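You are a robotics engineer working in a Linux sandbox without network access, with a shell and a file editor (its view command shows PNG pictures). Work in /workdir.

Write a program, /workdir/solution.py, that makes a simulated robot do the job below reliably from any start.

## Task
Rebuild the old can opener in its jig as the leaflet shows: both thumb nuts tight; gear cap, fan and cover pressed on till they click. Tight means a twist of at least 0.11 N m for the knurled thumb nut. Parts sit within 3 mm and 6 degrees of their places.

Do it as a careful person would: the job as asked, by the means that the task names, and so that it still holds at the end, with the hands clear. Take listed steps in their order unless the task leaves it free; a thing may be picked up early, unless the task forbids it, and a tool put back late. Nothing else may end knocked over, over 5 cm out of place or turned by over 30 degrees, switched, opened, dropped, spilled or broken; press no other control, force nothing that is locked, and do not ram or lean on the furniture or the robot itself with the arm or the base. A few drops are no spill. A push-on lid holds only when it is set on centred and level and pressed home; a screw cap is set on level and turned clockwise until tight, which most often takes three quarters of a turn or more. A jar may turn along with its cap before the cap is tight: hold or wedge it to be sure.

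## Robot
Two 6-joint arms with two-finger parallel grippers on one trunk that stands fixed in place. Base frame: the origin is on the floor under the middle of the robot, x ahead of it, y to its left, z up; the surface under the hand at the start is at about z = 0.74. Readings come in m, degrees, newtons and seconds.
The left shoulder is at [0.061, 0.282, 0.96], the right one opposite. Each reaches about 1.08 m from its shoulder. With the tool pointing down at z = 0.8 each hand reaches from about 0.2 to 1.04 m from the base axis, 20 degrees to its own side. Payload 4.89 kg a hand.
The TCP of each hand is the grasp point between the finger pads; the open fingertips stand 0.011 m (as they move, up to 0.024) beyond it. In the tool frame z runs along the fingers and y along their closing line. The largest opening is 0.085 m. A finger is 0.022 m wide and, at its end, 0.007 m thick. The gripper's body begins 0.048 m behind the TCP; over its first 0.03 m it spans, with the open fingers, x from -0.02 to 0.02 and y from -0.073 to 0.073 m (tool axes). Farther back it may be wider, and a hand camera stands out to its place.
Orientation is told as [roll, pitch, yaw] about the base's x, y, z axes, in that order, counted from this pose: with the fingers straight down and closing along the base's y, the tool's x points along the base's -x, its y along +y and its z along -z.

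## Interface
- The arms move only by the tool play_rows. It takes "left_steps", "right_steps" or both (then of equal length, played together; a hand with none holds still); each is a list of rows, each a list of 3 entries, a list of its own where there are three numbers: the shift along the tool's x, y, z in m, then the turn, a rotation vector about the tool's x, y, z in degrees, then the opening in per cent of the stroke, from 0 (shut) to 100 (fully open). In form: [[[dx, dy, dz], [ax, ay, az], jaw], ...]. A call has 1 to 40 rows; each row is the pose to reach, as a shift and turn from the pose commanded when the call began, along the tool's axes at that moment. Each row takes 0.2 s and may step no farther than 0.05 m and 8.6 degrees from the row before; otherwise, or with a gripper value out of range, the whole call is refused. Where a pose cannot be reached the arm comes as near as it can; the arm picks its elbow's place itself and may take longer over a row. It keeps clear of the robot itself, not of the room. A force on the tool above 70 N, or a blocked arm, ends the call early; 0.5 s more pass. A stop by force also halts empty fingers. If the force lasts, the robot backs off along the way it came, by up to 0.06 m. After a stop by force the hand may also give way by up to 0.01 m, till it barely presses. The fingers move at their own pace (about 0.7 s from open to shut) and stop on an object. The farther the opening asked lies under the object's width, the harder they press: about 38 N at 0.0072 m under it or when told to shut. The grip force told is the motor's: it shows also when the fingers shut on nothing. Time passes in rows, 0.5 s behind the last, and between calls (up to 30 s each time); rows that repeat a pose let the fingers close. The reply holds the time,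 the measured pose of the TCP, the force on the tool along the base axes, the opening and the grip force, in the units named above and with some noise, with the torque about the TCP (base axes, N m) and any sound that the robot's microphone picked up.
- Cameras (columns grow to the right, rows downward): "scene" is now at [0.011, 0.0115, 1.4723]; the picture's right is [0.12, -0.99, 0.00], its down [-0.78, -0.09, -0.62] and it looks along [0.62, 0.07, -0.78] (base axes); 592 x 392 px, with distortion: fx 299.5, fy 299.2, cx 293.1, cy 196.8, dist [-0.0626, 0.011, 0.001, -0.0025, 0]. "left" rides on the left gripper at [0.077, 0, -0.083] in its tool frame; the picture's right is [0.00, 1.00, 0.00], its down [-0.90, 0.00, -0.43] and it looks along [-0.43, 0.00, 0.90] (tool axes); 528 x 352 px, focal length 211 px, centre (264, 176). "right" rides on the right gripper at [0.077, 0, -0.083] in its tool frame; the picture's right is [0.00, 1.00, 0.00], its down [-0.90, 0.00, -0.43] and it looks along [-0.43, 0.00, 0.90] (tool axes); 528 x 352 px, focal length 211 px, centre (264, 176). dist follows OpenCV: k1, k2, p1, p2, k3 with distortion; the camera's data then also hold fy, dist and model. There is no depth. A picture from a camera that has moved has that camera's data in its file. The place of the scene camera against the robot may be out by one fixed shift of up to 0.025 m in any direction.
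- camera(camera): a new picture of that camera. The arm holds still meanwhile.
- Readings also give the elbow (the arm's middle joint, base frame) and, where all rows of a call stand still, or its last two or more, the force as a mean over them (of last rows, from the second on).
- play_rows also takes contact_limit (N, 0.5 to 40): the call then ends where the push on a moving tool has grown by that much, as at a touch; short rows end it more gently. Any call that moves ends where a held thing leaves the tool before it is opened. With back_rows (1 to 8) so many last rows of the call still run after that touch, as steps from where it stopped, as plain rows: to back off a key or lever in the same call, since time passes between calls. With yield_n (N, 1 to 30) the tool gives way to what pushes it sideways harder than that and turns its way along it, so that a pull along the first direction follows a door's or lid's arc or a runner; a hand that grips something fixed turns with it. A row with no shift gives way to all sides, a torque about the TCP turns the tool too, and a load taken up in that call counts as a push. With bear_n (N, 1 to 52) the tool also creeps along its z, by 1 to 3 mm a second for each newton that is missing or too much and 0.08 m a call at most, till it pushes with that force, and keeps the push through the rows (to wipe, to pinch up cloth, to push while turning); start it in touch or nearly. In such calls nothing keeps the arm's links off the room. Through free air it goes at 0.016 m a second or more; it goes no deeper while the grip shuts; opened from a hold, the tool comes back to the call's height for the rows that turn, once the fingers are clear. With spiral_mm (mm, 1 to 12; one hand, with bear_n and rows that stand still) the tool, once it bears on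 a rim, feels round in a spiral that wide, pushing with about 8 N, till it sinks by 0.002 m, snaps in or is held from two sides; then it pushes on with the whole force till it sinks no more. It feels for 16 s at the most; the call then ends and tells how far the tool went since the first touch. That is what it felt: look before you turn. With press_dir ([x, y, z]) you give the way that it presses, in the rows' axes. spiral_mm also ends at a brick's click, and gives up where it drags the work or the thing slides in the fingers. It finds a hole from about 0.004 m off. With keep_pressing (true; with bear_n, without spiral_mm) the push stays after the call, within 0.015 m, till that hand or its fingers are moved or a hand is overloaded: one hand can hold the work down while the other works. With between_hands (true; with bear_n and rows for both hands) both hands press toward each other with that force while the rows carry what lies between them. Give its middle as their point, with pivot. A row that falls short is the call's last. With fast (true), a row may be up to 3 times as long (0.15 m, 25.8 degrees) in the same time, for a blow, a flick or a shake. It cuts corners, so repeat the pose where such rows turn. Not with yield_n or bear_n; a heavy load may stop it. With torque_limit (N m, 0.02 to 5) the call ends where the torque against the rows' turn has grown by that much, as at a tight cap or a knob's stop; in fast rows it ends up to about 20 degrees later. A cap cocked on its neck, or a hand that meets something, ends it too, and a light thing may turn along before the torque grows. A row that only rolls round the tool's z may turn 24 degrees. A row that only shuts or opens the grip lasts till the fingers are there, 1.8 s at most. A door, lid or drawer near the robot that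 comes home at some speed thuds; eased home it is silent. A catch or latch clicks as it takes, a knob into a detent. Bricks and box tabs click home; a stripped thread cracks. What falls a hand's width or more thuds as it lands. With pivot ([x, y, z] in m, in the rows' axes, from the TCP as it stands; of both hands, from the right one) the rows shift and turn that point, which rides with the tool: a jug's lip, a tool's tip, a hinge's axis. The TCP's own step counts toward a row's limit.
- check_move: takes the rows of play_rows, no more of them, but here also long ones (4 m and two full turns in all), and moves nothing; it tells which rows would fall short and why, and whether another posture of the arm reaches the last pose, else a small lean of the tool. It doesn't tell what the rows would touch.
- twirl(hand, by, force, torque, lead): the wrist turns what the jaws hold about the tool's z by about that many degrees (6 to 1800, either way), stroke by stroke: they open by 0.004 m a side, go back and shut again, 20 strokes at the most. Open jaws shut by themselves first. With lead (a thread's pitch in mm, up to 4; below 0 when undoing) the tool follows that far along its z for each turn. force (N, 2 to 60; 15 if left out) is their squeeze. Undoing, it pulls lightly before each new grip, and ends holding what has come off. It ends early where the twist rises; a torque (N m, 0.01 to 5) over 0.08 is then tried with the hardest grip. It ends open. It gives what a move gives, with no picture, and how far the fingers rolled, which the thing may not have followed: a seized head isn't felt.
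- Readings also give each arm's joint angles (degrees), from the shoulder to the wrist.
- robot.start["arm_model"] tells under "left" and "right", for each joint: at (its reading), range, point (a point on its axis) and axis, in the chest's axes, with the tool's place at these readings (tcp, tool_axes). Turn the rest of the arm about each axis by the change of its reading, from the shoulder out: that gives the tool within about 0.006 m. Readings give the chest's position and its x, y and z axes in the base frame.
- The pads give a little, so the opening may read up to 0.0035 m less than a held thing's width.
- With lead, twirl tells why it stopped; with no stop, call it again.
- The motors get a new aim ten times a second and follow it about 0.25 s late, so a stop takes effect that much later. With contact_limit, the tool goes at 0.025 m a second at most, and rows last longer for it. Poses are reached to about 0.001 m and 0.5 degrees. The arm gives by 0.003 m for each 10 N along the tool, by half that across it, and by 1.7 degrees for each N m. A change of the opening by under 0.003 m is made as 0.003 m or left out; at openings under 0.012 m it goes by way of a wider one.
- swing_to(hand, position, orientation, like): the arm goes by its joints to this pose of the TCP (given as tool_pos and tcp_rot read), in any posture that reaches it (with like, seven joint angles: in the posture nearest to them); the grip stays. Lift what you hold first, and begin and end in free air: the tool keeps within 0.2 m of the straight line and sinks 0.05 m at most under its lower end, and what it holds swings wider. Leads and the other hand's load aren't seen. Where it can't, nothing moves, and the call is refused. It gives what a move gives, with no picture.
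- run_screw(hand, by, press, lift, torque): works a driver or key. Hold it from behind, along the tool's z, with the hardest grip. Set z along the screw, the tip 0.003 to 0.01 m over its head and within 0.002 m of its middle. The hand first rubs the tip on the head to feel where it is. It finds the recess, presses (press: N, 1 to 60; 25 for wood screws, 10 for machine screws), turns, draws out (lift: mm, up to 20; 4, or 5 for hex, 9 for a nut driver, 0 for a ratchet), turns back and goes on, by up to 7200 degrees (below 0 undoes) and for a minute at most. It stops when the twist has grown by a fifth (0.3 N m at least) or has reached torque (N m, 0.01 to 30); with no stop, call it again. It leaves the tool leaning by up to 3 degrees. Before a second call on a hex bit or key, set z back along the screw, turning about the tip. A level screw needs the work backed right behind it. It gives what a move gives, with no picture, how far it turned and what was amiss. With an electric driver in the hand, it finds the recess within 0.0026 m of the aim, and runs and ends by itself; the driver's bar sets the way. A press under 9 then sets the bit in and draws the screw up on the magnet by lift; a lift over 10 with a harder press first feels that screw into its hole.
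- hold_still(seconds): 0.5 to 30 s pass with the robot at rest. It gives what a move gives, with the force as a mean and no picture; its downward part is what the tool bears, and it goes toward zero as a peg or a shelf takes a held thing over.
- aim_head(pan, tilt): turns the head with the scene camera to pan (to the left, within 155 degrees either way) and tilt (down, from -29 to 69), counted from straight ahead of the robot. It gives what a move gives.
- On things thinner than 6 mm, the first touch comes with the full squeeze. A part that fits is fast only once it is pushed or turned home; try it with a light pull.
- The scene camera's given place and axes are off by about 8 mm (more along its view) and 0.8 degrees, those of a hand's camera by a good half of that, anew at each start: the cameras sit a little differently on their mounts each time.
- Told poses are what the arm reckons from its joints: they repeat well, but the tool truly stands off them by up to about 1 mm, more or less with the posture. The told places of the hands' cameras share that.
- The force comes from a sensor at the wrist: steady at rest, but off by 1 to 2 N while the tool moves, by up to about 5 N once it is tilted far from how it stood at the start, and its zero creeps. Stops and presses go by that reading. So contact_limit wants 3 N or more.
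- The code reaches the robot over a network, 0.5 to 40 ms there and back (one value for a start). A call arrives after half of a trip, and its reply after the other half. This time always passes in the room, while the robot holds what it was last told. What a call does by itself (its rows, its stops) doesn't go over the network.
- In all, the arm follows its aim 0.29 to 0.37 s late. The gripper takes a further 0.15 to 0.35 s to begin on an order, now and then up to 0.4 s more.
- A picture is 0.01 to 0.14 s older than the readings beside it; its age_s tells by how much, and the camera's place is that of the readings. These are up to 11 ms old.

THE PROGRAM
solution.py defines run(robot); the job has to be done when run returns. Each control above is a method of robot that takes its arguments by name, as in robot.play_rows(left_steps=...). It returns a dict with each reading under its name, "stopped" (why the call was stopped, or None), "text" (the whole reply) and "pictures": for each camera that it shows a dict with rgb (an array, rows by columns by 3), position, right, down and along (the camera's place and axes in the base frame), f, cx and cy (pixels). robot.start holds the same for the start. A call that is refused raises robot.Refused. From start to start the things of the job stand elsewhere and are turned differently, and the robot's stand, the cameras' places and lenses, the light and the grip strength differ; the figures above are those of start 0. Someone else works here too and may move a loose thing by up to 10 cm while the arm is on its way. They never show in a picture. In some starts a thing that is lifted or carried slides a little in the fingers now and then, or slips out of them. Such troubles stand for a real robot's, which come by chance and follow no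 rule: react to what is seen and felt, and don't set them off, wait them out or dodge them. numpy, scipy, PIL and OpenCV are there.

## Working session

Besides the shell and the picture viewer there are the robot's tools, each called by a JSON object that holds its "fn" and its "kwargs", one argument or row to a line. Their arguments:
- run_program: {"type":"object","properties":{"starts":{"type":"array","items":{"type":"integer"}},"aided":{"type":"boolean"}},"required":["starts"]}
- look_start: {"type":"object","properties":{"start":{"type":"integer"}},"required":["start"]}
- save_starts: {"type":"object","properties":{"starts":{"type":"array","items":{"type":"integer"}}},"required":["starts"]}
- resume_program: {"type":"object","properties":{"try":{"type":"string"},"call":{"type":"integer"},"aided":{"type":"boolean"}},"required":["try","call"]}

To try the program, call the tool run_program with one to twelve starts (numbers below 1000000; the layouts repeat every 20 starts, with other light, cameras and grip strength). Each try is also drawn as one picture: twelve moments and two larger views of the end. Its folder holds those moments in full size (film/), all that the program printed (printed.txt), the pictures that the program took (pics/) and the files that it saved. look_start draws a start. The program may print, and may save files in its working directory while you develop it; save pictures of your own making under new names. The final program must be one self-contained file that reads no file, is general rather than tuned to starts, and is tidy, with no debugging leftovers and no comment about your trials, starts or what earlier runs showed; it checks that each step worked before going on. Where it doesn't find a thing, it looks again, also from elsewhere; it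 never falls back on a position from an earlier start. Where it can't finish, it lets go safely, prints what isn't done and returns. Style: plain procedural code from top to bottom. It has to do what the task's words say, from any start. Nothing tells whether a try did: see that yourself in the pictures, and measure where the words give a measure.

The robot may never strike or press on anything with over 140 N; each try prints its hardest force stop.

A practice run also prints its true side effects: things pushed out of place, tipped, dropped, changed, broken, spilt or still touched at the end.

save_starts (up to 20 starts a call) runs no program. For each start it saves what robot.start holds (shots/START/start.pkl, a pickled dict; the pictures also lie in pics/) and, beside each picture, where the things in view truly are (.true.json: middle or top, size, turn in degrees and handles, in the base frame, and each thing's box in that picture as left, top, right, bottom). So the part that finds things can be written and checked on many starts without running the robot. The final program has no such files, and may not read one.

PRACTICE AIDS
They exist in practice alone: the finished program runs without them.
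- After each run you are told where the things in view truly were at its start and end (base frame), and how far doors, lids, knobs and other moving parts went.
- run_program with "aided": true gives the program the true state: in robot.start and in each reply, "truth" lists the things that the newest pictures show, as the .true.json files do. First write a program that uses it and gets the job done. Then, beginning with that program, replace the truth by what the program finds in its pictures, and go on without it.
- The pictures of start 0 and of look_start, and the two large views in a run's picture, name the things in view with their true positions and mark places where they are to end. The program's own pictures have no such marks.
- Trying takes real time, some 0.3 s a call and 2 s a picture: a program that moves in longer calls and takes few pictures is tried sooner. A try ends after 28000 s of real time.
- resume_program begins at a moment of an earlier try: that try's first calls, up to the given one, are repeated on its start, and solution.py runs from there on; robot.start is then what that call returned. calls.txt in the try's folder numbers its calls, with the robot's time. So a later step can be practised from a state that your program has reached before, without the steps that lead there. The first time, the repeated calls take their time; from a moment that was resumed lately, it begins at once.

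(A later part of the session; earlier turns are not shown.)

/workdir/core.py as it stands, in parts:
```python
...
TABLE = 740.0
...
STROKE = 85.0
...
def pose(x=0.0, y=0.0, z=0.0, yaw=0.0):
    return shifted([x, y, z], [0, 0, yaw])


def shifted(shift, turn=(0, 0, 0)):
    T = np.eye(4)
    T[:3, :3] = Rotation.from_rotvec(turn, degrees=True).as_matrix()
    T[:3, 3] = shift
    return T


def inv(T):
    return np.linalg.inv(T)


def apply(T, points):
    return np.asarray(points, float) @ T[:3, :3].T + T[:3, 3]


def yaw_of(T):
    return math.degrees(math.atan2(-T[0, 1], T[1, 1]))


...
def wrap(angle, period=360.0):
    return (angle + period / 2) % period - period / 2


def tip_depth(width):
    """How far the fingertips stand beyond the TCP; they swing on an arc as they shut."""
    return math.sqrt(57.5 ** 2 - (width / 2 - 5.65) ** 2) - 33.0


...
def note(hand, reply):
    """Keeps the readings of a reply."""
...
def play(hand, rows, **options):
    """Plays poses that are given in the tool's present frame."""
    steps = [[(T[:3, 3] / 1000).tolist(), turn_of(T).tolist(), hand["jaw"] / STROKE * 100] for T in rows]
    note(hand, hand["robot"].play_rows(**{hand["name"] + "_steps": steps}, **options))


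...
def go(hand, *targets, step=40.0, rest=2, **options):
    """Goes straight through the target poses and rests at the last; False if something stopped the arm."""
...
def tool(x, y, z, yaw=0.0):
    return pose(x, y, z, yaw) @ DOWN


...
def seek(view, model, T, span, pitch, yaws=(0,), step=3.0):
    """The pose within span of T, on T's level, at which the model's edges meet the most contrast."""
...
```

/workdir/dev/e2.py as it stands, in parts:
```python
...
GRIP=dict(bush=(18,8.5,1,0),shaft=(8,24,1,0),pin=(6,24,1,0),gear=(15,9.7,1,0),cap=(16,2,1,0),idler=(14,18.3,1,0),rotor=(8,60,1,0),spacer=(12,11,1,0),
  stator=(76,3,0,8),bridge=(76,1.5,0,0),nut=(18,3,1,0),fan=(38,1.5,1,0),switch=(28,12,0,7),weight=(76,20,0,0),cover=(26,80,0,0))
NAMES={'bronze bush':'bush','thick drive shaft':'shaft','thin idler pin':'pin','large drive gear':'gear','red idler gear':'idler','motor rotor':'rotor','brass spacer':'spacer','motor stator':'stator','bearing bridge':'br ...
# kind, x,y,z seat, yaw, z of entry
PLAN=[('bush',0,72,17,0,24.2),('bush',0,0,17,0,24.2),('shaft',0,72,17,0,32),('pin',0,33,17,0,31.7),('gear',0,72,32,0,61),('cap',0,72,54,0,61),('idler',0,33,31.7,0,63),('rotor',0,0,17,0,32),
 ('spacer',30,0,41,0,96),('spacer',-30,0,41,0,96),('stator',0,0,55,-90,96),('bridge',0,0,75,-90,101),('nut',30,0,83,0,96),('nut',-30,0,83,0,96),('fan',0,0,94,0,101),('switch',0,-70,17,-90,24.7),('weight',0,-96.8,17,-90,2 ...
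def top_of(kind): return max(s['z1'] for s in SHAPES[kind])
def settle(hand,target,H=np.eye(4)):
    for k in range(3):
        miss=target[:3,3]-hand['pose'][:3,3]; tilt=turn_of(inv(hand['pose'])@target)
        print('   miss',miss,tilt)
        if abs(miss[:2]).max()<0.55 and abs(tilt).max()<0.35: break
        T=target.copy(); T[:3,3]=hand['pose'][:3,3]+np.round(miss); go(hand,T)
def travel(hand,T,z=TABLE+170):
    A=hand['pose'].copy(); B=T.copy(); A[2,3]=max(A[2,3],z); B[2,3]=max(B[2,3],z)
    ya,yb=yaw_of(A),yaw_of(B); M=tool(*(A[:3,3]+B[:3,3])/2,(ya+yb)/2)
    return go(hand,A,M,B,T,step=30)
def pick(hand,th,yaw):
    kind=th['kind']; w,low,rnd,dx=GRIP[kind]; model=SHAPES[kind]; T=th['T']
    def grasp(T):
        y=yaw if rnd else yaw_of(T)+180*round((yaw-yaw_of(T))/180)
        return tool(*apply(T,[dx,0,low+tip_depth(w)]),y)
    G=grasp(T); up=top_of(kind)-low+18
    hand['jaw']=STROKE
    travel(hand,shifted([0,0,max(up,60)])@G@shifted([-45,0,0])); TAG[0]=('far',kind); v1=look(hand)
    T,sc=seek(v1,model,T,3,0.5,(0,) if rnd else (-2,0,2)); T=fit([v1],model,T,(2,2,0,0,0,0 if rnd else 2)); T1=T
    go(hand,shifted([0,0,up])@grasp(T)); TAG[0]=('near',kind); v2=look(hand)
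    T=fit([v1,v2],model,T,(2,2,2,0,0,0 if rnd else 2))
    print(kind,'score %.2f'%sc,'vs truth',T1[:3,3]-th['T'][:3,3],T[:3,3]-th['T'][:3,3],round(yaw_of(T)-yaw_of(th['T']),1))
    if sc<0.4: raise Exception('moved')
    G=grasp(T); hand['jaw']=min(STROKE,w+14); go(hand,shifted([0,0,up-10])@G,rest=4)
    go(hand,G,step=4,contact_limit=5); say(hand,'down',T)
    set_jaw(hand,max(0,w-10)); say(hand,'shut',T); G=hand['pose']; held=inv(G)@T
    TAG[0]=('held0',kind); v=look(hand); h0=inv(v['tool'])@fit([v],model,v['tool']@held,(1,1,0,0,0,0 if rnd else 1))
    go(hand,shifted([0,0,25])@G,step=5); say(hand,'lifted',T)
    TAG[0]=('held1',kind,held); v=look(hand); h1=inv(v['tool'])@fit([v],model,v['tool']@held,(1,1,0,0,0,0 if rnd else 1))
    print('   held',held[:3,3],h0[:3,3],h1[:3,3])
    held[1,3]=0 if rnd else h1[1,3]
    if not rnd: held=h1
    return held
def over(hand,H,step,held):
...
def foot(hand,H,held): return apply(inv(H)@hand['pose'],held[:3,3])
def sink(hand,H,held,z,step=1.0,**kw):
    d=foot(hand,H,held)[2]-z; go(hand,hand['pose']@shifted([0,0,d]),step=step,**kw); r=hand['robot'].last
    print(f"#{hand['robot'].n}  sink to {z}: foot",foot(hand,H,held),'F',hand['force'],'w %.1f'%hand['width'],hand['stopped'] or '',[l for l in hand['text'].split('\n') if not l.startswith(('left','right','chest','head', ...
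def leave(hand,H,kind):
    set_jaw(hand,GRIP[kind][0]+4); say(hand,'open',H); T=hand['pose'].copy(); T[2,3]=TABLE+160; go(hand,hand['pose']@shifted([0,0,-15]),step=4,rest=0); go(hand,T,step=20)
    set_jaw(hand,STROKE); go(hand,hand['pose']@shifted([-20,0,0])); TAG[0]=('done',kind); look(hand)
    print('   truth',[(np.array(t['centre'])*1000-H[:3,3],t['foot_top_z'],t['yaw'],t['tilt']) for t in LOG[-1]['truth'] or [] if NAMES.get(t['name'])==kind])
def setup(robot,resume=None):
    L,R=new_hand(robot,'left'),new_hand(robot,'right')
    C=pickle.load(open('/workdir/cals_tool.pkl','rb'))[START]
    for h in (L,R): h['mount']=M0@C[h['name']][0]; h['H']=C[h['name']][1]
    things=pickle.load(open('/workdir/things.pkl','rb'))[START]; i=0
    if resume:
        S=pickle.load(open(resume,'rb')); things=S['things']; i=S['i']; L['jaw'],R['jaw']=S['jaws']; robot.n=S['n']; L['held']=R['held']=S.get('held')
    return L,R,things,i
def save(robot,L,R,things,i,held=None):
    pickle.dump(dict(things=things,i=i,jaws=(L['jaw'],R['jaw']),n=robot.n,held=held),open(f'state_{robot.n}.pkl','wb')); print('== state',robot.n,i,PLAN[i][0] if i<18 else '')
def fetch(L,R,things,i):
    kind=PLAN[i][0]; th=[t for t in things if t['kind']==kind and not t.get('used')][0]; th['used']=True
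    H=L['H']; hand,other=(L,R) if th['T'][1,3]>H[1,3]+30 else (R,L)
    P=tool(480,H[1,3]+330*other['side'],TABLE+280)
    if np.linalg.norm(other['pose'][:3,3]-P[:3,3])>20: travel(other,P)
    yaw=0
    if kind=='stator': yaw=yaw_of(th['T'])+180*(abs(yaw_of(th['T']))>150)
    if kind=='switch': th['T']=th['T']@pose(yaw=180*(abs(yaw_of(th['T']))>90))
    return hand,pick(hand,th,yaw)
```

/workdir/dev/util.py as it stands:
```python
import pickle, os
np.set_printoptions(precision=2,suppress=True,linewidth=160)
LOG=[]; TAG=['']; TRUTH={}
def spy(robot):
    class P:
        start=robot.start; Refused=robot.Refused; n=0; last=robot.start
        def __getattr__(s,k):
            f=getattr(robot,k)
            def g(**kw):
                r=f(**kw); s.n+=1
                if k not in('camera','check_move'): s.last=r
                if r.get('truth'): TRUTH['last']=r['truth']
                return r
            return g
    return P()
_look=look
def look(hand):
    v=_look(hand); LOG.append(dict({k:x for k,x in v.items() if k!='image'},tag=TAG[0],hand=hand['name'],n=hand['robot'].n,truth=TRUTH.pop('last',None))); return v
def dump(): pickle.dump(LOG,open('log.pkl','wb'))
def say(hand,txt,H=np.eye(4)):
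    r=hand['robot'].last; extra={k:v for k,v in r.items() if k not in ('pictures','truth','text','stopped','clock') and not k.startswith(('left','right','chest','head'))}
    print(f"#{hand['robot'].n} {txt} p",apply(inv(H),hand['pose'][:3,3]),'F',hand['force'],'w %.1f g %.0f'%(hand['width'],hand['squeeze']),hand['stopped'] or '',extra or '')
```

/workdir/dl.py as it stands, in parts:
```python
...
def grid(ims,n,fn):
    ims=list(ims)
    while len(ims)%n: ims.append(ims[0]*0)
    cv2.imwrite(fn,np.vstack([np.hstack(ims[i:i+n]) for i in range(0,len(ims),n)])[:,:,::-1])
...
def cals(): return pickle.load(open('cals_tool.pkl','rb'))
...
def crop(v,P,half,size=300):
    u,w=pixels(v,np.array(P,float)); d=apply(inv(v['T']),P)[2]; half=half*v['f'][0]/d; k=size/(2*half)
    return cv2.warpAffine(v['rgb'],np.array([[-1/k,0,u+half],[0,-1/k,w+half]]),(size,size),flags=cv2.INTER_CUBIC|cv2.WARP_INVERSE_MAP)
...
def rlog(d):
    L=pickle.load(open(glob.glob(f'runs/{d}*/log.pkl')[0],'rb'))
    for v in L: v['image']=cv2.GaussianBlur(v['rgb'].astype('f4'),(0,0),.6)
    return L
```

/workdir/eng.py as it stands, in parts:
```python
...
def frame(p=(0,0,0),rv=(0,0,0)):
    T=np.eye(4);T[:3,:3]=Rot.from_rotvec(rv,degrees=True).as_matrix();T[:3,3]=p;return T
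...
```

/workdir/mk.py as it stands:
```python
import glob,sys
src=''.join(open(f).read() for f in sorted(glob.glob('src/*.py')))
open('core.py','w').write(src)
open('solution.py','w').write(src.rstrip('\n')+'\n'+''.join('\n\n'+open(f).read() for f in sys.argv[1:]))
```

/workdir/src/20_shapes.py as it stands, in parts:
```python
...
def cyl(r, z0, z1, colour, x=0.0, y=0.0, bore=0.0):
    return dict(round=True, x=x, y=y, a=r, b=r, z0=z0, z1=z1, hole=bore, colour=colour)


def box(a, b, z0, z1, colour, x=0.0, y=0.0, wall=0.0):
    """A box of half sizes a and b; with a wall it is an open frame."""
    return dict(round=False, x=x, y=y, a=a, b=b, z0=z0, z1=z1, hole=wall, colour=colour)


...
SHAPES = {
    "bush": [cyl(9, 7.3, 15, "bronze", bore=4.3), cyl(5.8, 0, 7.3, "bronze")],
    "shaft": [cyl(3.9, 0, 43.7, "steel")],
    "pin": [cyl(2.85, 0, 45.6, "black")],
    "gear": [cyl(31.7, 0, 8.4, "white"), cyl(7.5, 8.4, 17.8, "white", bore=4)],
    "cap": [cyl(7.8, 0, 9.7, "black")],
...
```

{"fn": "run_program", "kwargs": {
  "starts": [0],
  "aided": true
}}

```text
start 0: the program ran to its end; ended at 135 s after 81 calls; force stops 1, the hardest at 70 N; side effects: none; picture: runs/010_start0/film.png
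truly, at the start (base frame, m): bronze bush middle [0.531, 0.192, 0.747], turned -29.0 degrees; bronze bush middle [0.734, 0.186, 0.747], turned -144.0 degrees; thick drive shaft middle [0.629, 0.287, 0.766], turned -89.0 degrees; thin idler pin middle [0.63, 0.239, 0.767], turned -89.0 degrees; large drive gear middle [0.51, 0.435, 0.749], turned -142.0 degrees; red idler gear middle [0.764, 0.02, 0.753], turned -6.0 degrees; motor rotor middle [0.501, -0.059, 0.782], turned -151.0 degrees; brass spacer middle [0.355, -0.057, 0.75], turned -99.0 degrees; brass spacer middle [0.723, -0.199, 0.75], turned 170.0 degrees; motor stator middle [0.759, -0.102, 0.755], turned -165.0 degrees; bearing bridge middle [0.683, -0.386, 0.744], turned 166.0 degrees; micro switch block middle [0.534, -0.196, 0.751], turned 165.0 degrees; iron foot weight middle [0.767, 0.091, 0.756], turned -115.0 degrees; gear retaining cap middle [0.489, 0.036, 0.745], turned 119.0 degrees; knurled thumb nut middle [0.768, -0.182, 0.745], turned 112.0 degrees; knurled thumb nut middle [0.585, -0.221, 0.745], turned -119.0 degrees
truly, at the end (base frame, m): bronze bush middle [0.609, 0.072, 0.764], turned -29.0 degrees; bronze bush middle [0.736, 0.167, 0.747], turned -145.0 degrees; thick drive shaft middle [0.61, 0.072, 0.778], turned -88.0 degrees; thin idler pin middle [0.61, 0.033, 0.779], turned -89.0 degrees; large drive gear middle [0.51, 0.435, 0.749], turned -142.0 degrees; red idler gear middle [0.764, 0.02, 0.753], turned -6.0 degrees; motor rotor middle [0.501, -0.059, 0.782], turned -151.0 degrees; brass spacer middle [0.355, -0.057, 0.75], turned -99.0 degrees; brass spacer middle [0.723, -0.199, 0.75], turned 170.0 degrees; motor stator middle [0.759, -0.102, 0.755], turned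 -165.0 degrees; bearing bridge middle [0.683, -0.386, 0.744], turned 166.0 degrees; micro switch block middle [0.534, -0.196, 0.751], turned 165.0 degrees; iron foot weight middle [0.767, 0.091, 0.756], turned -115.0 degrees; gear retaining cap middle [0.489, 0.036, 0.745], turned 119.0 degrees; knurled thumb nut middle [0.768, -0.182, 0.745], turned 112.0 degrees; knurled thumb nut middle [0.585, -0.221, 0.745], turned -119.0 degrees
ft the tool; the commanded pose is now the measured one'}
   held [ 5.18 -3.41 72.9 ] [ 5.18 -3.41 72.9 ] [ 5.47 -4.61 72.87]
   housing [-0.03  0.23  0.  ] held [ 5.1  -0.42 72.89]
   miss [ 0.47  0.17 -0.1 ] [0.   0.   0.32]
== state 34 1 bush
#35  sink to 14: foot [-0.37 -0.4  14.1 ] F [ 0.2 -0.1  0.2] w 29.6  ['stops so far: 1, the hardest at 70 N']
#36 open p [ 4.81 -0.37 87.1 ] F [-0.1 -0.3  0. ] w 29.6 g 23  {'stops so far': '1, the hardest at 70 N'}
   truth [(array([-1.89, 71.93, 24.  ]), [0.757, 0.772], -29.0, 0), (array([125.11, 166.93,   7.  ]), [0.74, 0.755], -145.0, 0)]
== state 41 2 shaft
shaft score 0.64 vs truth [ 1.   -0.08  0.  ] [ 1.1  -0.15 -0.57] 0.0
#47 down p [-0.26 -0.3  48.77] F [-0.4 -0.1  0.3] w 22.5 g 0  {'stops so far': '1, the hardest at 70 N'}
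#48 shut p [-0.26 -0.4  48.77] F [ 0.2 -0.6  1. ] w 8.0 g 38  {'stops so far': '1, the hardest at 70 N'}
#50 lifted p [-0.14  0.5  73.27] F [-0.4  0.3 -0.1] w 8.0 g 38  {'stops so far': '1, the hardest at 70 N'}
   held [-0.06 -0.25 48.77] [-0.06 -0.13 48.77] [-0.65  0.83 48.78]
   housing [0.07 0.2  0.  ] held [-0.15  0.68 48.77]
   miss [-0.18 -0.23  0.47] [-0.2   0.2  -0.09]
== state 54 2 shaft
#55  sink to 14: foot [ 0.35 72.26 15.13] F [-0.6  0.   3.9] w 8.0  ['stops so far: 1, the hardest at 70 N']
#56 open p [ 0.02 72.23 63.1 ] F [ 0.6 -0.4  1.3] w 12.4 g 0  {'stops so far': '1, the hardest at 70 N'}
   truth [(array([-0.89, 71.93, 38.  ]), [0.756, 0.8], -88.0, 0)]
== state 61 3 pin
pin score 0.72 vs truth [1.33 0.59 0.  ] [ 1.26  0.36 -0.08] 0.0
#67 down p [ 0.16 -0.46 48.08] F [-0.3  0.3  0.8] w 20.4 g 0  {'stops so far': '1, the hardest at 70 N'}
#68 shut p [ 0.26 -0.46 48.08] F [-0.5  0.   0.7] w 6.1 g 36  {'stops so far': '1, the hardest at 70 N'}
#70 lifted p [ 0.25 -0.76 73.38] F [-0.1  0.   0. ] w 6.1 g 36  {'stops so far': '1, the hardest at 70 N'}
   held [-0.46 -0.07 48.08] [-0.35  0.1  48.08] [-0.41  0.09 48.08]
   housing [-0.25  0.08  0.  ] held [-0.54  0.11 48.08]
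   miss [ 0.28 -0.13  0.08] [-0.1   0.1  -0.08]
== state 74 3 pin
#75  sink to 14: foot [-0.13 33.05 15.82] F [-0.4 -0.6  1.3] w 6.1 stopped in row 23 (left hand): the force on the tool changed by as much as was asked; the commanded pose now lies on the row's line, as far along as the tool got ['stops so far: 1, the hardest at 70 N']
#76 open p [-0.34 33.03 64.  ] F [-0.6 -0.5  0.2] w 10.1 g 0  {'stops so far': '1, the hardest at 70 N'}
   truth [(array([-0.89, 32.93, 39.  ]), [0.756, 0.802], -89.0, 0)]
```

```bash
cd /workdir && sed -i "s/'stopped','clock')/'stopped','clock','stops so far')/" dev/util.py && sed -i "s/'clock','stopped'))\])/'clock','stopped','stops so'))])/" dev/e2.py && head -32 runs/010_start0/printed.txt | cut -c1-330; sed -n 18,30p runs/010_start0/calls.txt | cut -c1-200
cat > t1.py <<'EOF'
from dl import *
L=rlog('010'); ims=[]
for v in L:
    if v['tag'][1]=='bush' : ims.append(crop(v,apply(v['tool'],[0,0,45]),75,300))
grid(ims,6,'v/c.png')
EOF
python3 t1.py
```

```text
== state 0 0 bush
bush score 0.93 vs truth [ 0.62 -0.01  0.  ] [ 0.98  0.14 -0.93] 0.0
#7 down p [ 0.12  0.25 33.03] F [0.1 0.1 0.3] w 31.9 g 0  
#8 shut p [ 0.12  0.25 33.03] F [ 0.4 -0.4  0.5] w 18.1 g 33  
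#10 lifted p [ 0.3   0.12 58.13] F [ 0.   0.1 -0.1] w 18.1 g 33  
   held [ 0.28 -0.22 33.03] [-0.13  0.22 33.03] [-0.07 -0.04 33.03]
   housing [0.19 0.41 0.  ] held [-0.18 -0.29 33.03]
   miss [ 0.17  0.17 -0.17] [ 0.1   0.1  -0.08]
== state 14 0 bush
#15  sink to 14: foot [ 0.09 71.99 15.87] F [0.6 0.2 0.9] w 18.1 stopped in row 16 (left hand): the force on the tool changed by as much as was asked; the commanded pose now lies on the row's line, as far along as the tool got []
#16 open p [ 0.32 71.83 48.9 ] F [0.2 0.  0.6] w 22.1 g 0  
   truth [(array([-1.89, 71.93, 24.  ]), [0.757, 0.772], -29.0, 0), (array([123.11, 185.93,   7.  ]), [0.74, 0.755], -144.0, 0)]
== state 21 1 bush
bush score 0.94 vs truth [0.21 0.79 0.  ] [ 0.38  0.88 -0.48] 0.0
#27 down p [-5.31  1.24 72.68] F [-1.4  1.9 12.6] w 39.9 g 11 stopped in row 2 (left hand): the force on the tool changed by as much as was asked; the commanded pose now lies on the row's line, as far along as the tool got {'stops so far': '1, the hardest at 70 N', 'stopped in row 2 (left hand)': "the force on the tool changed b
#28 shut p [-4.87  1.66 72.98] F [ 0.1 -1.2 11.4] w 38.4 g 17  {'stops so far': '1, the hardest at 70 N'}
#30 lifted p [-4.38  0.81 88.08] F [-1.3  0.6  0.2] w 29.6 g 23 stopped in row 5 (left hand): the held thing left the tool; the commanded pose is now the measured one {'stops so far': '1, the hardest at 70 N', 'stopped in row 5 (left hand)': 'the held thing left the tool; the commanded pose is now the measured one'}
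   held [ 5.18 -3.41 72.9 ] [ 5.18 -3.41 72.9 ] [ 5.47 -4.61 72.87]
   housing [-0.03  0.23  0.  ] held [ 5.1  -0.42 72.89]
   miss [ 0.47  0.17 -0.1 ] [0.   0.   0.32]
== state 34 1 bush
#35  sink to 14: foot [-0.37 -0.4  14.1 ] F [ 0.2 -0.1  0.2] w 29.6  ['stops so far: 1, the hardest at 70 N']
#36 open p [ 4.81 -0.37 87.1 ] F [-0.1 -0.3  0. ] w 29.6 g 23  {'stops so far': '1, the hardest at 70 N'}
   truth [(array([-1.89, 71.93, 24.  ]), [0.757, 0.772], -29.0, 0), (array([125.11, 166.93,   7.  ]), [0.74, 0.755], -145.0, 0)]
== state 41 2 shaft
shaft score 0.64 vs truth [ 1.   -0.08  0.  ] [ 1.1  -0.15 -0.57] 0.0
#47 down p [-0.26 -0.3  48.77] F [-0.4 -0.1  0.3] w 22.5 g 0  {'stops so far': '1, the hardest at 70 N'}
#48 shut p [-0.26 -0.4  48.77] F [ 0.2 -0.6  1. ] w 8.0 g 38  {'stops so far': '1, the hardest at 70 N'}
#50 lifted p [-0.14  0.5  73.27] F [-0.4  0.3 -0.1] w 8.0 g 38  {'stops so far': '1, the hardest at 70 N'}
   held [-0.06 -0.25 48.77] [-0.06 -0.13 48.77] [-0.65  0.83 48.78]
   housing [0.07 0.2  0.  ] held [-0.15  0.68 48.77]
   miss [-0.18 -0.23  0.47] [-0.2   0.2  -0.09]
18 29.6 s play_rows
19 31.3 s play_rows
20 32.6 s play_rows
21 32.6 s camera
22 36.1 s play_rows
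23 36.1 s camera
24 37.7 s play_rows
25 37.7 s camera
26 38.8 s play_rows
27 39.8 s play_rows
28 45.7 s play_rows
29 45.7 s camera
30 47.1 s play_rows
```

View /workdir/v/c.png

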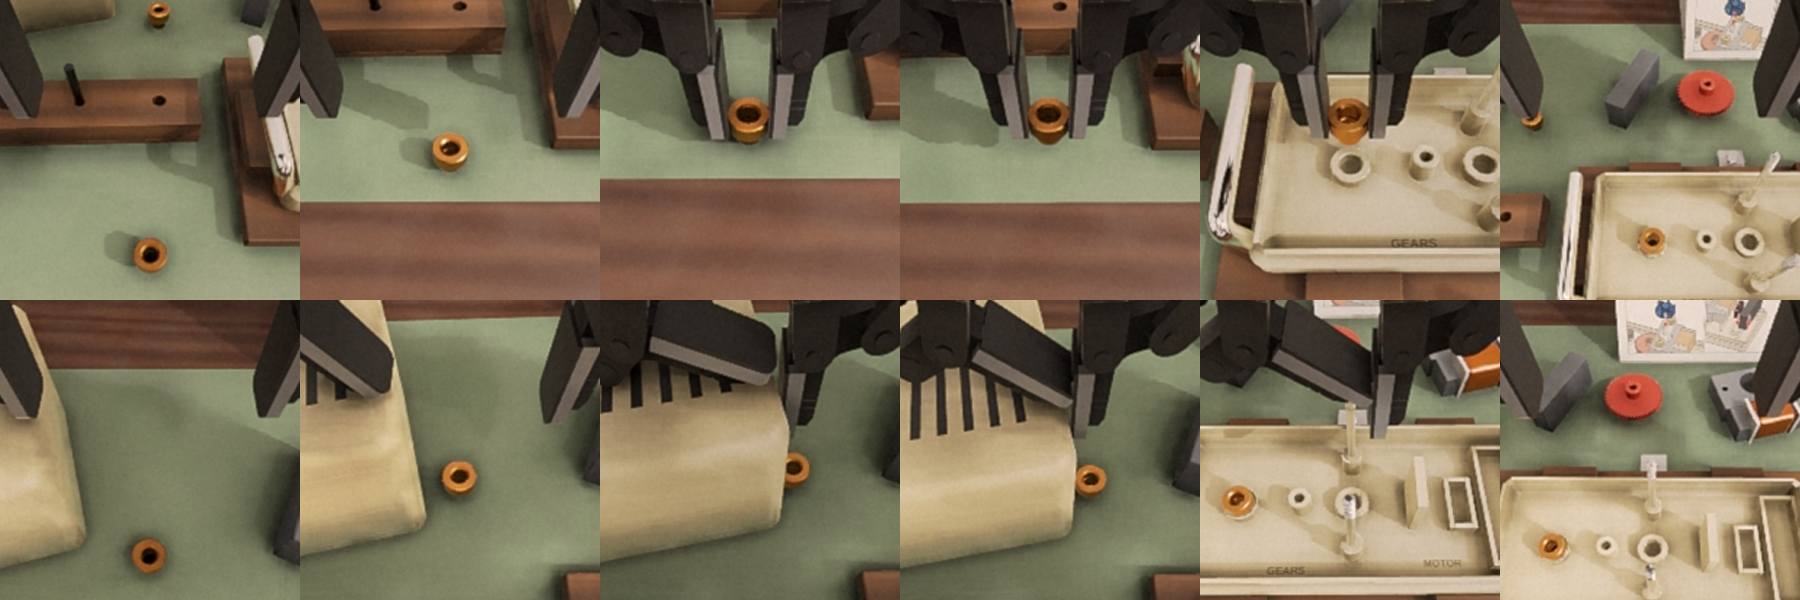

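```bash
cd /workdir && cat > src/35_room.py <<'EOF'
def gripper_points(width):
    """Points on the underside of the gripper and its camera, in the tool frame."""
    tip, inner = tip_depth(width), width / 2
    outline = [(inner, tip, 11), (inner + 7, tip, 11), (inner + 13.5, tip - 6, 11), (inner + 33, tip - 47, 14),
               (max(inner + 33, 68), -70, 14)]
    points = []
    for a, b in zip(outline, outline[1:]):
        for y, z, half in np.linspace(a, b, 5):
            points += [(x, side * y, z) for x in np.linspace(-half, half, 5) for side in (-1, 1)]
    points += [(x, side * (inner + y), tip - 44) for x in (-20, 20) for y in (0, 7, 14) for side in (-1, 1)]
    points += [(x, y, -48) for x in (-20, 0, 20) for y in range(-30, 31, 15)]
    points += [(x, y, -66) for x in range(-56, 105, 16) for y in range(-32, 33, 16)]
    points += [(x, y, -130) for x in (-60, 0, 60, 104) for y in (-60, 0, 60)]
    return np.array(points, float)


def gap(points, things):
    """The least distance from the points to the things, each taken as solid down to the table."""
    least = np.full(points.shape[:-1], 99.0)
    for thing in things:
        p = apply(inv(thing["T"]), points)
        for s in thing["model"]:
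            x, y = abs(p[..., 0] - s["x"]), abs(p[..., 1] - s["y"])
            if s["round"]:
                aside = np.hypot(x, y) - s["a"]
            else:
                x, y = x - s["a"], y - s["b"]
                aside = np.hypot(np.maximum(x, 0), np.maximum(y, 0)) + np.minimum(np.maximum(x, y), 0)
            above = p[..., 2] - s["z1"]
            outside = np.hypot(np.maximum(aside, 0), np.maximum(above, 0))
            least = np.minimum(least, outside + np.minimum(np.maximum(aside, above), 0))
    return least.min(-1)


EOF
python3 mk.py; cat > t1.py <<'EOF'
from dl import *
exec(open('dev/e2.py').read().split('def settle')[0])
TH=pickle.load(open('things.pkl','rb')); C=cals()
JIG=[box(80,145,0,14,'w'),box(56,118,0,37,'c'),box(60,8,0,60,'c',y=127),cyl(3,0,96,'s',x=30),cyl(3,0,96,'s',x=-30)]
LEAF=[box(12,200,0,20*(k+1),'w',x=216+12+10.2*k,y=-162) for k in range(13)]
order=['bush','shaft','pin','gear','cap','idler','rotor','spacer','stator','bridge','nut','fan','switch','weight','cover']
for s in range(20):
    H=C[s]['left'][1]; th=[dict(t,model=SHAPES[t['kind']]) for t in TH[s]]
    pin=[t for t in th if t['kind']=='pin'][0]; fixed=[dict(T=H,model=JIG+LEAF),dict(T=pin['T']@pose(z=-4),model=SHAPES['holder'])]
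    out=[]
    for t in th:
        k=t['kind']; w,low,rnd,dx=GRIP[k]; others=[o for o in th if o is not t and order.index(o['kind'])>=order.index(k)]+fixed
        P=gripper_points(min(85,w+10)); yaws=np.arange(-180,180,10) if rnd else yaw_of(t['T'])+np.array([0,180])
        g=[gap(apply(tool(*apply(t['T'],[dx,0,low+tip_depth(w)]),y),P),others) for y in yaws]
        p=t['T'][:2,3]; side=1 if p[1]>H[1,3]-20 else -1; d=p-[60,420*side]; D=np.linalg.norm(d); a=math.atan2(d[1],d[0])+math.asin(134/D)
        wall=H[1,3]+595-(p[1]-100*math.sin(a)+127*math.cos(a)+60)
        msg=''
        if max(g)<6: msg+=f' gap {max(g):.0f}'
        if wall<25 and side>0: msg+=f' wall {wall:.0f}'
        if D>880 or D<330: msg+=f' D {D:.0f}'
        if msg: out.append(k+msg)
    print(s,'; '.join(out))
EOF
python3 t1.py
```

```text
0 gear wall 13
1 cap D 300
2 
3 weight D 893
4 cover D 893
5 gear D 889; weight gap 5; cap gap 4; cover D 925
6 idler wall 14; spacer D 901; nut D 893; spacer D 891
7 gear D 916; idler wall 10; rotor D 895; switch D 903; cover D 964
8 rotor wall 9; cover D 888
9 
10 idler wall 24
11 spacer gap 5
12 idler wall 20
13 switch gap -2
14 
15 cover D 900
16 
17 
18 bridge gap -1
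19 gear wall -4; spacer D 884; cover D 922
```

```bash
cd /workdir && python3 - <<'EOF'
s=open('dev/e2.py').read()
s=s.replace("def pick(hand,th,yaw):","def pick(hand,th,yaw,others):")
s=s.replace("""    travel(hand,shifted([0,0,max(up,60)])@G@shifted([-45,0,0])); TAG""","""    hand['jaw']=min(STROKE,w+12); F=shifted([0,0,max(up,40)])@G@shifted([-45,0,0])
    while gap(apply(F,gripper_points(hand['jaw'])),others)<10: F[2,3]+=10
    travel(hand,F); TAG""")
s=s.replace("go(hand,shifted([0,0,up])@grasp(T)); TAG","go(hand,shifted([0,0,F[2,3]-G[2,3]])@grasp(T),shifted([0,0,up])@grasp(T)); TAG")
s=s.replace("hand['jaw']=min(STROKE,w+14); go(hand,shifted([0,0,up-10])@G,rest=4)\n","\n")
s=s.replace("""    if sc<0.4: raise Exception('moved')
""","""    if seek(v2,model,T,0,1)[1]<0.35:
        print('MOVED'); go(hand,shifted([0,0,60])@hand['pose']); look(hand); t=min([t for t in LOG[-1]['truth'] if NAMES.get(t['name'])==kind],key=lambda t:np.linalg.norm(np.array(t['centre'])*1000-T[:3,3]))
        th['T']=pose(t['centre'][0]*1000,t['centre'][1]*1000,TABLE,t['yaw'])@pose(-17.5*(kind=='stator')); return pick(hand,th,yaw,others)
""")
s=s.replace("""    yaw=0
    if kind=='stator': yaw=yaw_of(th['T'])+180*(abs(yaw_of(th['T']))>150)
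    if kind=='switch': th['T']=th['T']@pose(yaw=180*(abs(yaw_of(th['T']))>90))
    return hand,pick(hand,th,yaw)""","""    w,low,rnd,dx=GRIP[kind]; others=[dict(t,model=SHAPES[t['kind']]) for t in things if not t.get('used')]+[dict(T=H,model=JIG+LEAF)]
    P=gripper_points(min(85,w+12)); yaws=np.arange(-140,141,10) if rnd else [y for y in wrap(yaw_of(th['T'])+np.array([0,180])) if abs(y)<155]
    yaw=max(yaws,key=lambda y:min(15,gap(apply(tool(*apply(th['T'],[dx,0,low+tip_depth(w)]),y),P),others))-abs(y)/30)
    if kind=='switch' and abs(wrap(yaw-yaw_of(th['T'])))>90: th['T']=th['T']@pose(yaw=180)
    return hand,pick(hand,th,yaw,others)""")
s=s.replace("def top_of","""JIG=[box(80,145,0,14,'w'),box(56,118,0,37,'c'),box(60,8,0,60,'c',y=127),box(40,55,0,105,'s')]
LEAF=[box(12,200,0,20*(k+1),'w',x=216+12+10.2*k,y=-162) for k in range(13)]
def top_of""")
s=s.replace("('shaft',0,72,17,0,32),('pin',0,33,17,0,31.7)","('shaft',0,72,16,0,32),('pin',0,33,16,0,31.7)").replace("('rotor',0,0,17","('rotor',0,0,16").replace("('switch',0,-70,17,-90,24.7),('weight',0,-96.8,17,-90","('switch',0,-70,16,-90,24.7),('weight',0,-96.8,16,-90")
open('dev/e2.py','w').write(s)
EOF
cat > dev/r1.py <<'EOF'
def run(robot):
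    robot=spy(robot); L,R,things,i0=setup(robot)
    try:
        for i in range(i0,12):
            save(robot,L,R,things,i); kind,x,y,z,yaw,entry=PLAN[i]
            hand,held=fetch(L,R,things,i); H=hand['H']
            over(hand,H,PLAN[i],held); save(robot,L,R,things,i,held)
            sink(hand,H,held,z-3*(kind!='spacer'),contact_limit=4)
            if foot(hand,H,held)[2]>z+2:
                play(hand,[np.eye(4)]*3,bear_n=25 if kind=='cap' else 8,spiral_mm=3); print([l for l in hand['text'].split('\n') if not l.startswith(('left','right','chest','head'))]); print('foot',foot(hand,H,held),hand['force'])
                if foot(hand,H,held)[2]>z+3: break
            leave(hand,H,kind)
        save(robot,L,R,things,12)
    finally: dump()
EOF
python3 mk.py dev/util.py dev/e2.py dev/r1.py
```

```text
(no output)
```

{"fn": "run_program", "kwargs": {
  "starts": [0],
  "aided": true
}}

```text
start 0: the program ran to its end; ended at 413 s after 237 calls; force stops 0; side effects: none; picture: runs/011_start0/film.png
truly, at the start (base frame, m): bronze bush middle [0.531, 0.192, 0.747], turned -29.0 degrees; bronze bush middle [0.734, 0.186, 0.747], turned -144.0 degrees; thick drive shaft middle [0.629, 0.287, 0.766], turned -89.0 degrees; thin idler pin middle [0.63, 0.239, 0.767], turned -89.0 degrees; large drive gear middle [0.51, 0.435, 0.749], turned -142.0 degrees; red idler gear middle [0.764, 0.02, 0.753], turned -6.0 degrees; motor rotor middle [0.501, -0.059, 0.782], turned -151.0 degrees; brass spacer middle [0.355, -0.057, 0.75], turned -99.0 degrees; brass spacer middle [0.723, -0.199, 0.75], turned 170.0 degrees; motor stator middle [0.759, -0.102, 0.755], turned -165.0 degrees; bearing bridge middle [0.683, -0.386, 0.744], turned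 166.0 degrees; micro switch block middle [0.534, -0.196, 0.751], turned 165.0 degrees; iron foot weight middle [0.767, 0.091, 0.756], turned -115.0 degrees; gear retaining cap middle [0.489, 0.036, 0.745], turned 119.0 degrees; knurled thumb nut middle [0.768, -0.182, 0.745], turned 112.0 degrees; knurled thumb nut middle [0.585, -0.221, 0.745], turned -119.0 degrees
truly, at the end (base frame, m): bronze bush middle [0.61, -0.001, 0.764], turned 156.0 degrees; thin idler pin middle [0.611, 0.033, 0.779], turned -88.0 degrees; large drive gear middle [0.61, 0.072, 0.781], turned -141.0 degrees; red idler gear middle [0.611, 0.033, 0.784], turned 34.0 degrees; motor rotor middle [0.61, -0.001, 0.798], turned -151.0 degrees; brass spacer middle [0.58, -0.001, 0.784], turned 170.0 degrees; motor stator middle [0.611, -0.018, 0.809], turned -89.0 degrees; bearing bridge middle [0.61, 0.0, 0.818], turned -90.0 degrees; micro switch block middle [0.534, -0.196, 0.751], turned 165.0 degrees; iron foot weight middle [0.767, 0.091, 0.756], turned -115.0 degrees; gear retaining cap middle [0.61, 0.071, 0.8], turned 119.0 degrees; knurled thumb nut middle [0.768, -0.182, 0.745], turned 112.0 degrees; knurled thumb nut middle [0.585, -0.221, 0.745], turned -119.0 degrees; blue cooling fan middle [0.513, -0.266, 0.746], turned -81.0 degrees; can opener cover middle [0.766, 0.351, 0.787], turned -75.0 degrees; can opener shell middle [0.61, 0.007, 0.794], turned -90.0 degrees
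nded pose now lies on the row's line, as far along as the tool got []
['clock: 336.3', 'the right tool went since the first touch: [-0.0022, -0.0011, 0.0]', 'stopped in row 3 (right hand): it sank and bears again, or is held from two sides; the commanded pose is now the measured one']
foot [-31.69  -1.52  33.43] [1.1 0.8 0.3]
#193 open p [-31.51  -1.52  69.5 ] F [ 0.2  0.4 -0.2] w 15.5 g 0  
   truth [(array([28.79, -1.  , 44.  ]), [0.774, 0.794], -107.0, 0), (array([-32.21,  -1.  ,  44.  ]), [0.774, 0.794], 169.0, 0)]
== state 198 10 stator
stator score 0.82 vs truth [0.4  0.36 0.  ] [ 0.17  0.21 -0.01] -0.0
#203 down p [ 7.13  0.82 17.51] F [0.4 0.4 0.4] w 85.3 g 0  
#204 shut p [ 7.16  0.92 17.61] F [-2.6  1.1  2.7] w 76.0 g 36  
#206 lifted p [ 7.61  0.69 42.31] F [-0.4  0.  -4.8] w 76.0 g 35  
   held [-7.22  0.84 17.58] [-7.44  0.04 17.58] [-7.44  0.04 17.58]
   housing [-1.39 -1.4   0.  ] held [-7.62  0.07 17.58]
   miss [-0.4   0.52 -0.29] [-0.2  -0.    0.14]
== state 210 10 stator
#211  sink to 52: foot [ 0.01 -0.32 95.09] F [-1.2 -0.2 -3.1] w 76.0 stopped in row 7 (right hand): the force on the tool changed by as much as was asked; the commanded pose now lies on the row's line, as far along as the tool got []
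['clock: 370.8', 'the right tool went since the first touch: [0.001, 0.0, -0.0411]', 'stopped in row 3 (right hand): it sank and bears again, or is held from two sides; the commanded pose is now the measured one']
foot [ 0.59 -0.35 54.08] [-0.1  0.  -2.8]
#213 open p [ 0.79 -7.69 71.7 ] F [-0.1 -0.1 -0.5] w 79.6 g 0  
   truth [(array([  0.79, -18.  ,  69.  ]), [0.794, 0.824], -89.0, 0)]
== state 218 11 bridge
bridge score 0.96 vs truth [-0.07 -0.17  0.  ] [-0.15 -0.25  0.71] -0.0
#223 down p [-0.33 -0.54 15.89] F [-0.1  0.5 -0.2] w 85.3 g 0  
#224 shut p [-0.33 -0.54 15.89] F [ 0.   0.6 -0.3] w 76.0 g 34  
#226 lifted p [-0.06 -0.37 40.89] F [-0.1  0.2 -1.2] w 76.0 g 35  
   held [ 0.3  -0.57 15.89] [ 0.41  0.08 15.89] [ 0.36  0.09 15.89]
   housing [ 0.16 -0.98  0.  ] held [ 0.41  0.19 15.89]
   miss [-0.47  0.18 -0.01] [0.3  0.2  0.11]
== state 230 11 bridge
#231  sink to 72: foot [ 0.22 -0.42 74.81] F [-0.3  0.4  1.1] w 76.0 stopped in row 34 (right hand): the force on the tool changed by as much as was asked; the commanded pose now lies on the row's line, as far along as the tool got []
#232 open p [ 0.39 -0.1  90.7 ] F [-0.2  0.3 -0.1] w 80.4 g 0  
   truth [(array([-0.21,  0.  , 78.  ]), [0.814, 0.822], -90.0, 0)]
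== state 237 12 nut
```

```bash
cd /workdir && grep -v "^#.* \(down\|lifted\|open\) p" runs/011_start0/printed.txt | sed -n '10,125p' | sed 's/the force on the tool changed by as much as was asked; the commanded pose now lies on the row.s line, as far along as the tool got/TOUCH/; s/; the commanded pose is now the measured one//; s/array//g' | cut -c1-260
```

```text
   truth [(([-0.89, 71.93, 24.  ]), [0.757, 0.772], -18.0, 0), (([123.11, 185.93,   7.  ]), [0.74, 0.755], -144.0, 0)]
== state 21 1 bush
bush score 0.93 vs truth [-0.09  0.87  0.  ] [ 0.06  0.95 -0.31] 0.0
#27 shut p [-0.19 -0.54 32.51] F [-0.5  0.4  1.4] w 18.1 g 30  
   held [ 0.34 -0.41 32.51] [ 0.14 -0.44 32.51] [ 0.2  -0.   32.51]
   housing [-0.11  0.27  0.  ] held [ 0.41  0.14 32.51]
   miss [ 0.03 -0.53  0.01] [ 0.1   0.   -0.28]
== state 33 1 bush
#34  sink to 14: foot [ 0.07  0.23 16.99] F [-0.4  0.1  0.5] w 18.1 stopped in row 15 (left hand): TOUCH []
   truth [(([-0.89, 71.93, 24.  ]), [0.757, 0.772], -18.0, 0), (([-0.89, -0.07, 24.  ]), [0.757, 0.772], 156.0, 0)]
== state 40 2 shaft
shaft score 0.60 vs truth [ 0.97 -0.23  0.  ] [ 0.78 -0.06  0.66] 0.0
#46 shut p [ 0.15  0.52 48.04] F [-0.4 -0.4  0.4] w 8.0 g 38  
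   held [ 0.32 -0.23 48.04] [ 0.69 -0.27 48.04] [ 0.   -0.22 48.04]
   housing [ 0.17 -0.03  0.  ] held [-0.18  0.36 48.04]
   miss [-0.19 -0.03  0.04] [ 0.1  -0.    0.02]
== state 52 2 shaft
#53  sink to 13: foot [ 0.19 72.02 16.76] F [-0.2 -0.2  0.5] w 8.0 stopped in row 23 (left hand): TOUCH []
   truth [(([-0.89, 71.93, 38.  ]), [0.756, 0.8], -48.0, 0)]
== state 59 3 pin
pin score 0.80 vs truth [2.64 0.48 0.  ] [ 1.69  0.4  -0.7 ] 0.0
#65 shut p [-0.2   0.11 47.9 ] F [-0.6 -0.3  0.3] w 6.1 g 36  
   held [ 0.19  0.05 47.9 ] [ 0.13 -0.1  47.9 ] [ 0.03  0.08 47.9 ]
   housing [0.18 0.14 0.  ] held [-0.18 -0.04 47.9 ]
   miss [-0.07  0.07 -0.4 ] [-0.1  -0.1   0.02]
== state 71 3 pin
#72  sink to 13: foot [ 0.38 32.85 15.3 ] F [-0.5 -0.2  0.5] w 6.1 stopped in row 24 (left hand): TOUCH []
   truth [(([-0.89, 32.93, 39.  ]), [0.756, 0.802], -88.0, 0)]
== state 78 4 gear
gear score 0.87 vs truth [0.42 0.36 0.  ] [0.24 0.4  0.74] 0.0
#84 shut p [-0.56  0.19 34.26] F [-1.   0.5  1.4] w 15.5 g 38  
   held [ 0.62 -0.14 34.25] [ 0.51  0.38 34.25] [ 0.49  0.36 34.25]
   housing [-0.03 -0.04  0.  ] held [ 0.65  0.39 34.25]
   miss [-0.19 -0.23 -0.45] [-0.   -0.1   0.02]
== state 90 4 gear
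#91  sink to 29: foot [ 0.43 72.63 32.95] F [ 0.1 -0.4  0.6] w 15.5 stopped in row 34 (left hand): TOUCH []
   truth [(([ 0.11, 72.93, 41.  ]), [0.772, 0.79], -141.0, 0)]
== state 97 5 cap
cap score 0.81 vs truth [ 1.08 -0.81  0.  ] [ 1.09 -0.72  0.07] 0.0
#103 shut p [-0.78  0.2  26.93] F [-0.6  0.2  0.2] w 16.0 g 36  
   held [ 0.25  0.83 26.93] [ 0.09  0.4  26.93] [ 0.57  0.44 26.93]
   housing [0.18 0.1  0.  ] held [ 0.58  0.28 26.93]
   miss [ 0.24  0.17 -0.07] [ 0.4  -0.    0.02]
   miss [ 0.24  0.27 -0.07] [ 0.1  -0.2  -0.28]
== state 110 5 cap
#111  sink to 51: foot [ 0.37 71.58 55.27] F [-0.4  0.4  1.6] w 16.0 stopped in row 14 (left hand): TOUCH []
   truth [(([-0.89, 71.93, 60.  ]), [0.795, 0.805], 119.0, 0)]
== state 117 6 idler
idler score 0.82 vs truth [0.13 0.45 0.  ] [ 0.05  0.43 -0.14] 0.0
#124 shut p [ 0.14  0.18 42.44] F [-0.4  0.6 -0.1] w 14.7 g 38  
   held [-0.14 -0.08 42.44] [-0.11  0.23 42.44] [-0.21  0.1  42.44]
   housing [-0.5   0.24  0.  ] held [-0.16  0.19 42.44]
   miss [0.19 0.3  0.34] [-0.3   0.1   0.04]
== state 130 6 idler
#131  sink to 28.7: foot [ 0.38 32.68 31.46] F [-0.2  0.   0.1] w 14.7 stopped in row 39 (right hand): TOUCH []
   truth [(([ 0.79, 33.  , 44.  ]), [0.771, 0.797], 35.0, 0)]
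== state 137 7 rotor
rotor score 0.75 vs truth [-0.05  0.08  0.  ] [ 0.27 -0.06 -0.82] 0.0
#143 shut p [-0.3  -0.48 84.22] F [-0.5  0.2  0.1] w 8.0 g 37  
   held [-0.11 -0.71 84.22] [-0.28 -0.13 84.22] [-0.38 -0.08 84.22]
   housing [-0.42  0.19  0.  ] held [-0.35  0.08 84.22]
   miss [-0.6   0.3   0.02] [ 0.1   0.2  -0.06]
   miss [0.4  0.1  0.42] [-0.5  -0.3  -0.06]
   miss [0.2  0.1  0.02] [ 0.1   0.2  -0.06]
== state 151 7 rotor
#152  sink to 13: foot [-0.   -0.25 15.38] F [-0.4  0.6  0. ] w 8.0 stopped in row 23 (right hand): TOUCH []
   truth [(([-0.21,  0.  , 58.  ]), [0.756, 0.84], -151.0, 0)]
== state 158 8 spacer
spacer score 0.87 vs truth [-0.1   0.22  0.  ] [ 0.11  0.11 -0.69] 0.0
#164 shut p [ 0.6  -0.52 35.09] F [-0.6  0.5  0.1] w 11.5 g 34  
   held [-0.8   0.57 35.08] [-1.11  0.5  35.08] [-1.12  0.53 35.08]
   housing [-0.46 -0.06  0.  ] held [-1.03  0.39 35.08]
   miss [ 0.31 -0.02 -0.02] [-0.2   0.2  -0.16]
== state 170 8 spacer
#172  sink to 41: foot [30.41  0.4  41.52] F [ 0.1  0.1 -0.6] w 11.5  []
   truth [(([29.79,  0.  , 44.  ]), [0.774, 0.794], -107.0, 0), (([ 112.79, -199.  ,   10.  ]), [0.74, 0.76], 170.0, 0)]
== state 178 9 spacer
spacer score 0.83 vs truth [ 0.05 -0.    0.  ] [ 0.13 -0.1  -0.17] 0.0
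#184 shut p [-0.27 -0.05 36.07] F [0.2 0.4 0.1] w 11.5 g 35  
   held [ 0.46 -0.   36.07] [ 0.23 -0.1  36.07] [ 0.19  0.02 36.07]
   housing [-0.38  0.07  0.  ] held [ 0.2   0.08 36.07]
   miss [-0.43  0.02  0.17] [-0.2  -0.1  -0.26]
== state 190 9 spacer
#191  sink to 41: foot [-29.74  -0.04  93.43] F [-0.2  0.1 -1. ] w 11.5 stopped in row 8 (right hand): TOUCH []
['clock: 336.3', 'the right tool went since the first touch: [-0.0022, -0.0011, 0.0]', 'stopped in row 3 (right hand): it sank and bears again, or is held from two sides']
foot [-31.69  -1.52  33.43] [1.1 0.8 0.3]
   truth [(([28.79, -1.  , 44.  ]), [0.774, 0.794], -107.0, 0), (([-32.21,  -1.  ,  44.  ]), [0.774, 0.794], 169.0, 0)]
== state 198 10 stator
stator score 0.82 vs truth [0.4  0.36 0.  ] [ 0.17  0.21 -0.01] -0.0
#204 shut p [ 7.16  0.92 17.61] F [-2.6  1.1  2.7] w 76.0 g 36  
   held [-7.22  0.84 17.58] [-7.44  0.04 17.58] [-7.44  0.04 17.58]
   housing [-1.39 -1.4   0.  ] held [-7.62  0.07 17.58]
   miss [-0.4   0.52 -0.29] [-0.2  -0.    0.14]
== state 210 10 stator
#211  sink to 52: foot [ 0.01 -0.32 95.09] F [-1.2 -0.2 -3.1] w 76.0 stopped in row 7 (right hand): TOUCH []
['clock: 370.8', 'the right tool went since the first touch: [0.001, 0.0, -0.0411]', 'stopped in row 3 (right hand): it sank and bears again, or is held from two sides']
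foot [ 0.59 -0.35 54.08] [-0.1  0.  -2.8]
   truth [(([  0.79, -18.  ,  69.  ]), [0.794, 0.824], -89.0, 0)]
== state 218 11 bridge
bridge score 0.96 vs truth [-0.07 -0.17  0.  ] [-0.15 -0.25  0.71] -0.0
#224 shut p [-0.33 -0.54 15.89] F [ 0.   0.6 -0.3] w 76.0 g 34  
   held [ 0.3  -0.57 15.89] [ 0.41  0.08 15.89] [ 0.36  0.09 15.89]
   housing [ 0.16 -0.98  0.  ] held [ 0.41  0.19 15.89]
   miss [-0.47  0.18 -0.01] [0.3  0.2  0.11]
== state 230 11 bridge
#231  sink to 72: foot [ 0.22 -0.42 74.81] F [-0.3  0.4  1.1] w 76.0 stopped in row 34 (right hand): TOUCH []
   truth [(([-0.21,  0.  , 78.  ]), [0.814, 0.822], -90.0, 0)]
== state 237 12 nut
```

```bash
cd /workdir
cat >> dev/e2.py <<'EOF'
def txt(hand): return [l.replace('; the commanded pose is now the measured one','') for l in hand['text'].split('\n') if not l.startswith(('left','right','chest','head','stops so')) or 'moment' in l and l.startswith(hand['name'])]
EOF
cat > dev/r1.py <<'EOF'
def run(robot):
    robot=spy(robot); L,R,things,i0=setup(robot,'/workdir/runs/011_start0/state_237.pkl')
    try:
        for i in range(i0,13):
            kind,x,y,z,yaw,entry=PLAN[i]
            hand,held=fetch(L,R,things,i); H=hand['H']=hand['H']@pose(0,-1)
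            over(hand,H,PLAN[i],held); save(robot,L,R,things,i,held)
            sink(hand,H,held,80,contact_limit=4)
            sink(hand,H,held,80,step=0.5,contact_limit=4); save(robot,L,R,things,i,held)
            for k in range(4):
                note(hand,robot.twirl(hand=hand['name'],by=90,lead=1.0,torque=0.14)); print(robot.n,txt(hand),foot(hand,H,held),yaw_of(hand['pose']),hand['width'],hand['force']); TAG[0]=('twirl',kind); look(hand)
                print('   truth',[(np.array(t['centre'])*1000-H[:3,3],t['foot_top_z'],t['yaw'],t['tilt']) for t in LOG[-1]['truth'] or [] if NAMES.get(t['name'])==kind])
    finally: dump()
EOF
python3 mk.py dev/util.py dev/e2.py dev/r1.py
```

```text
(no output)
```

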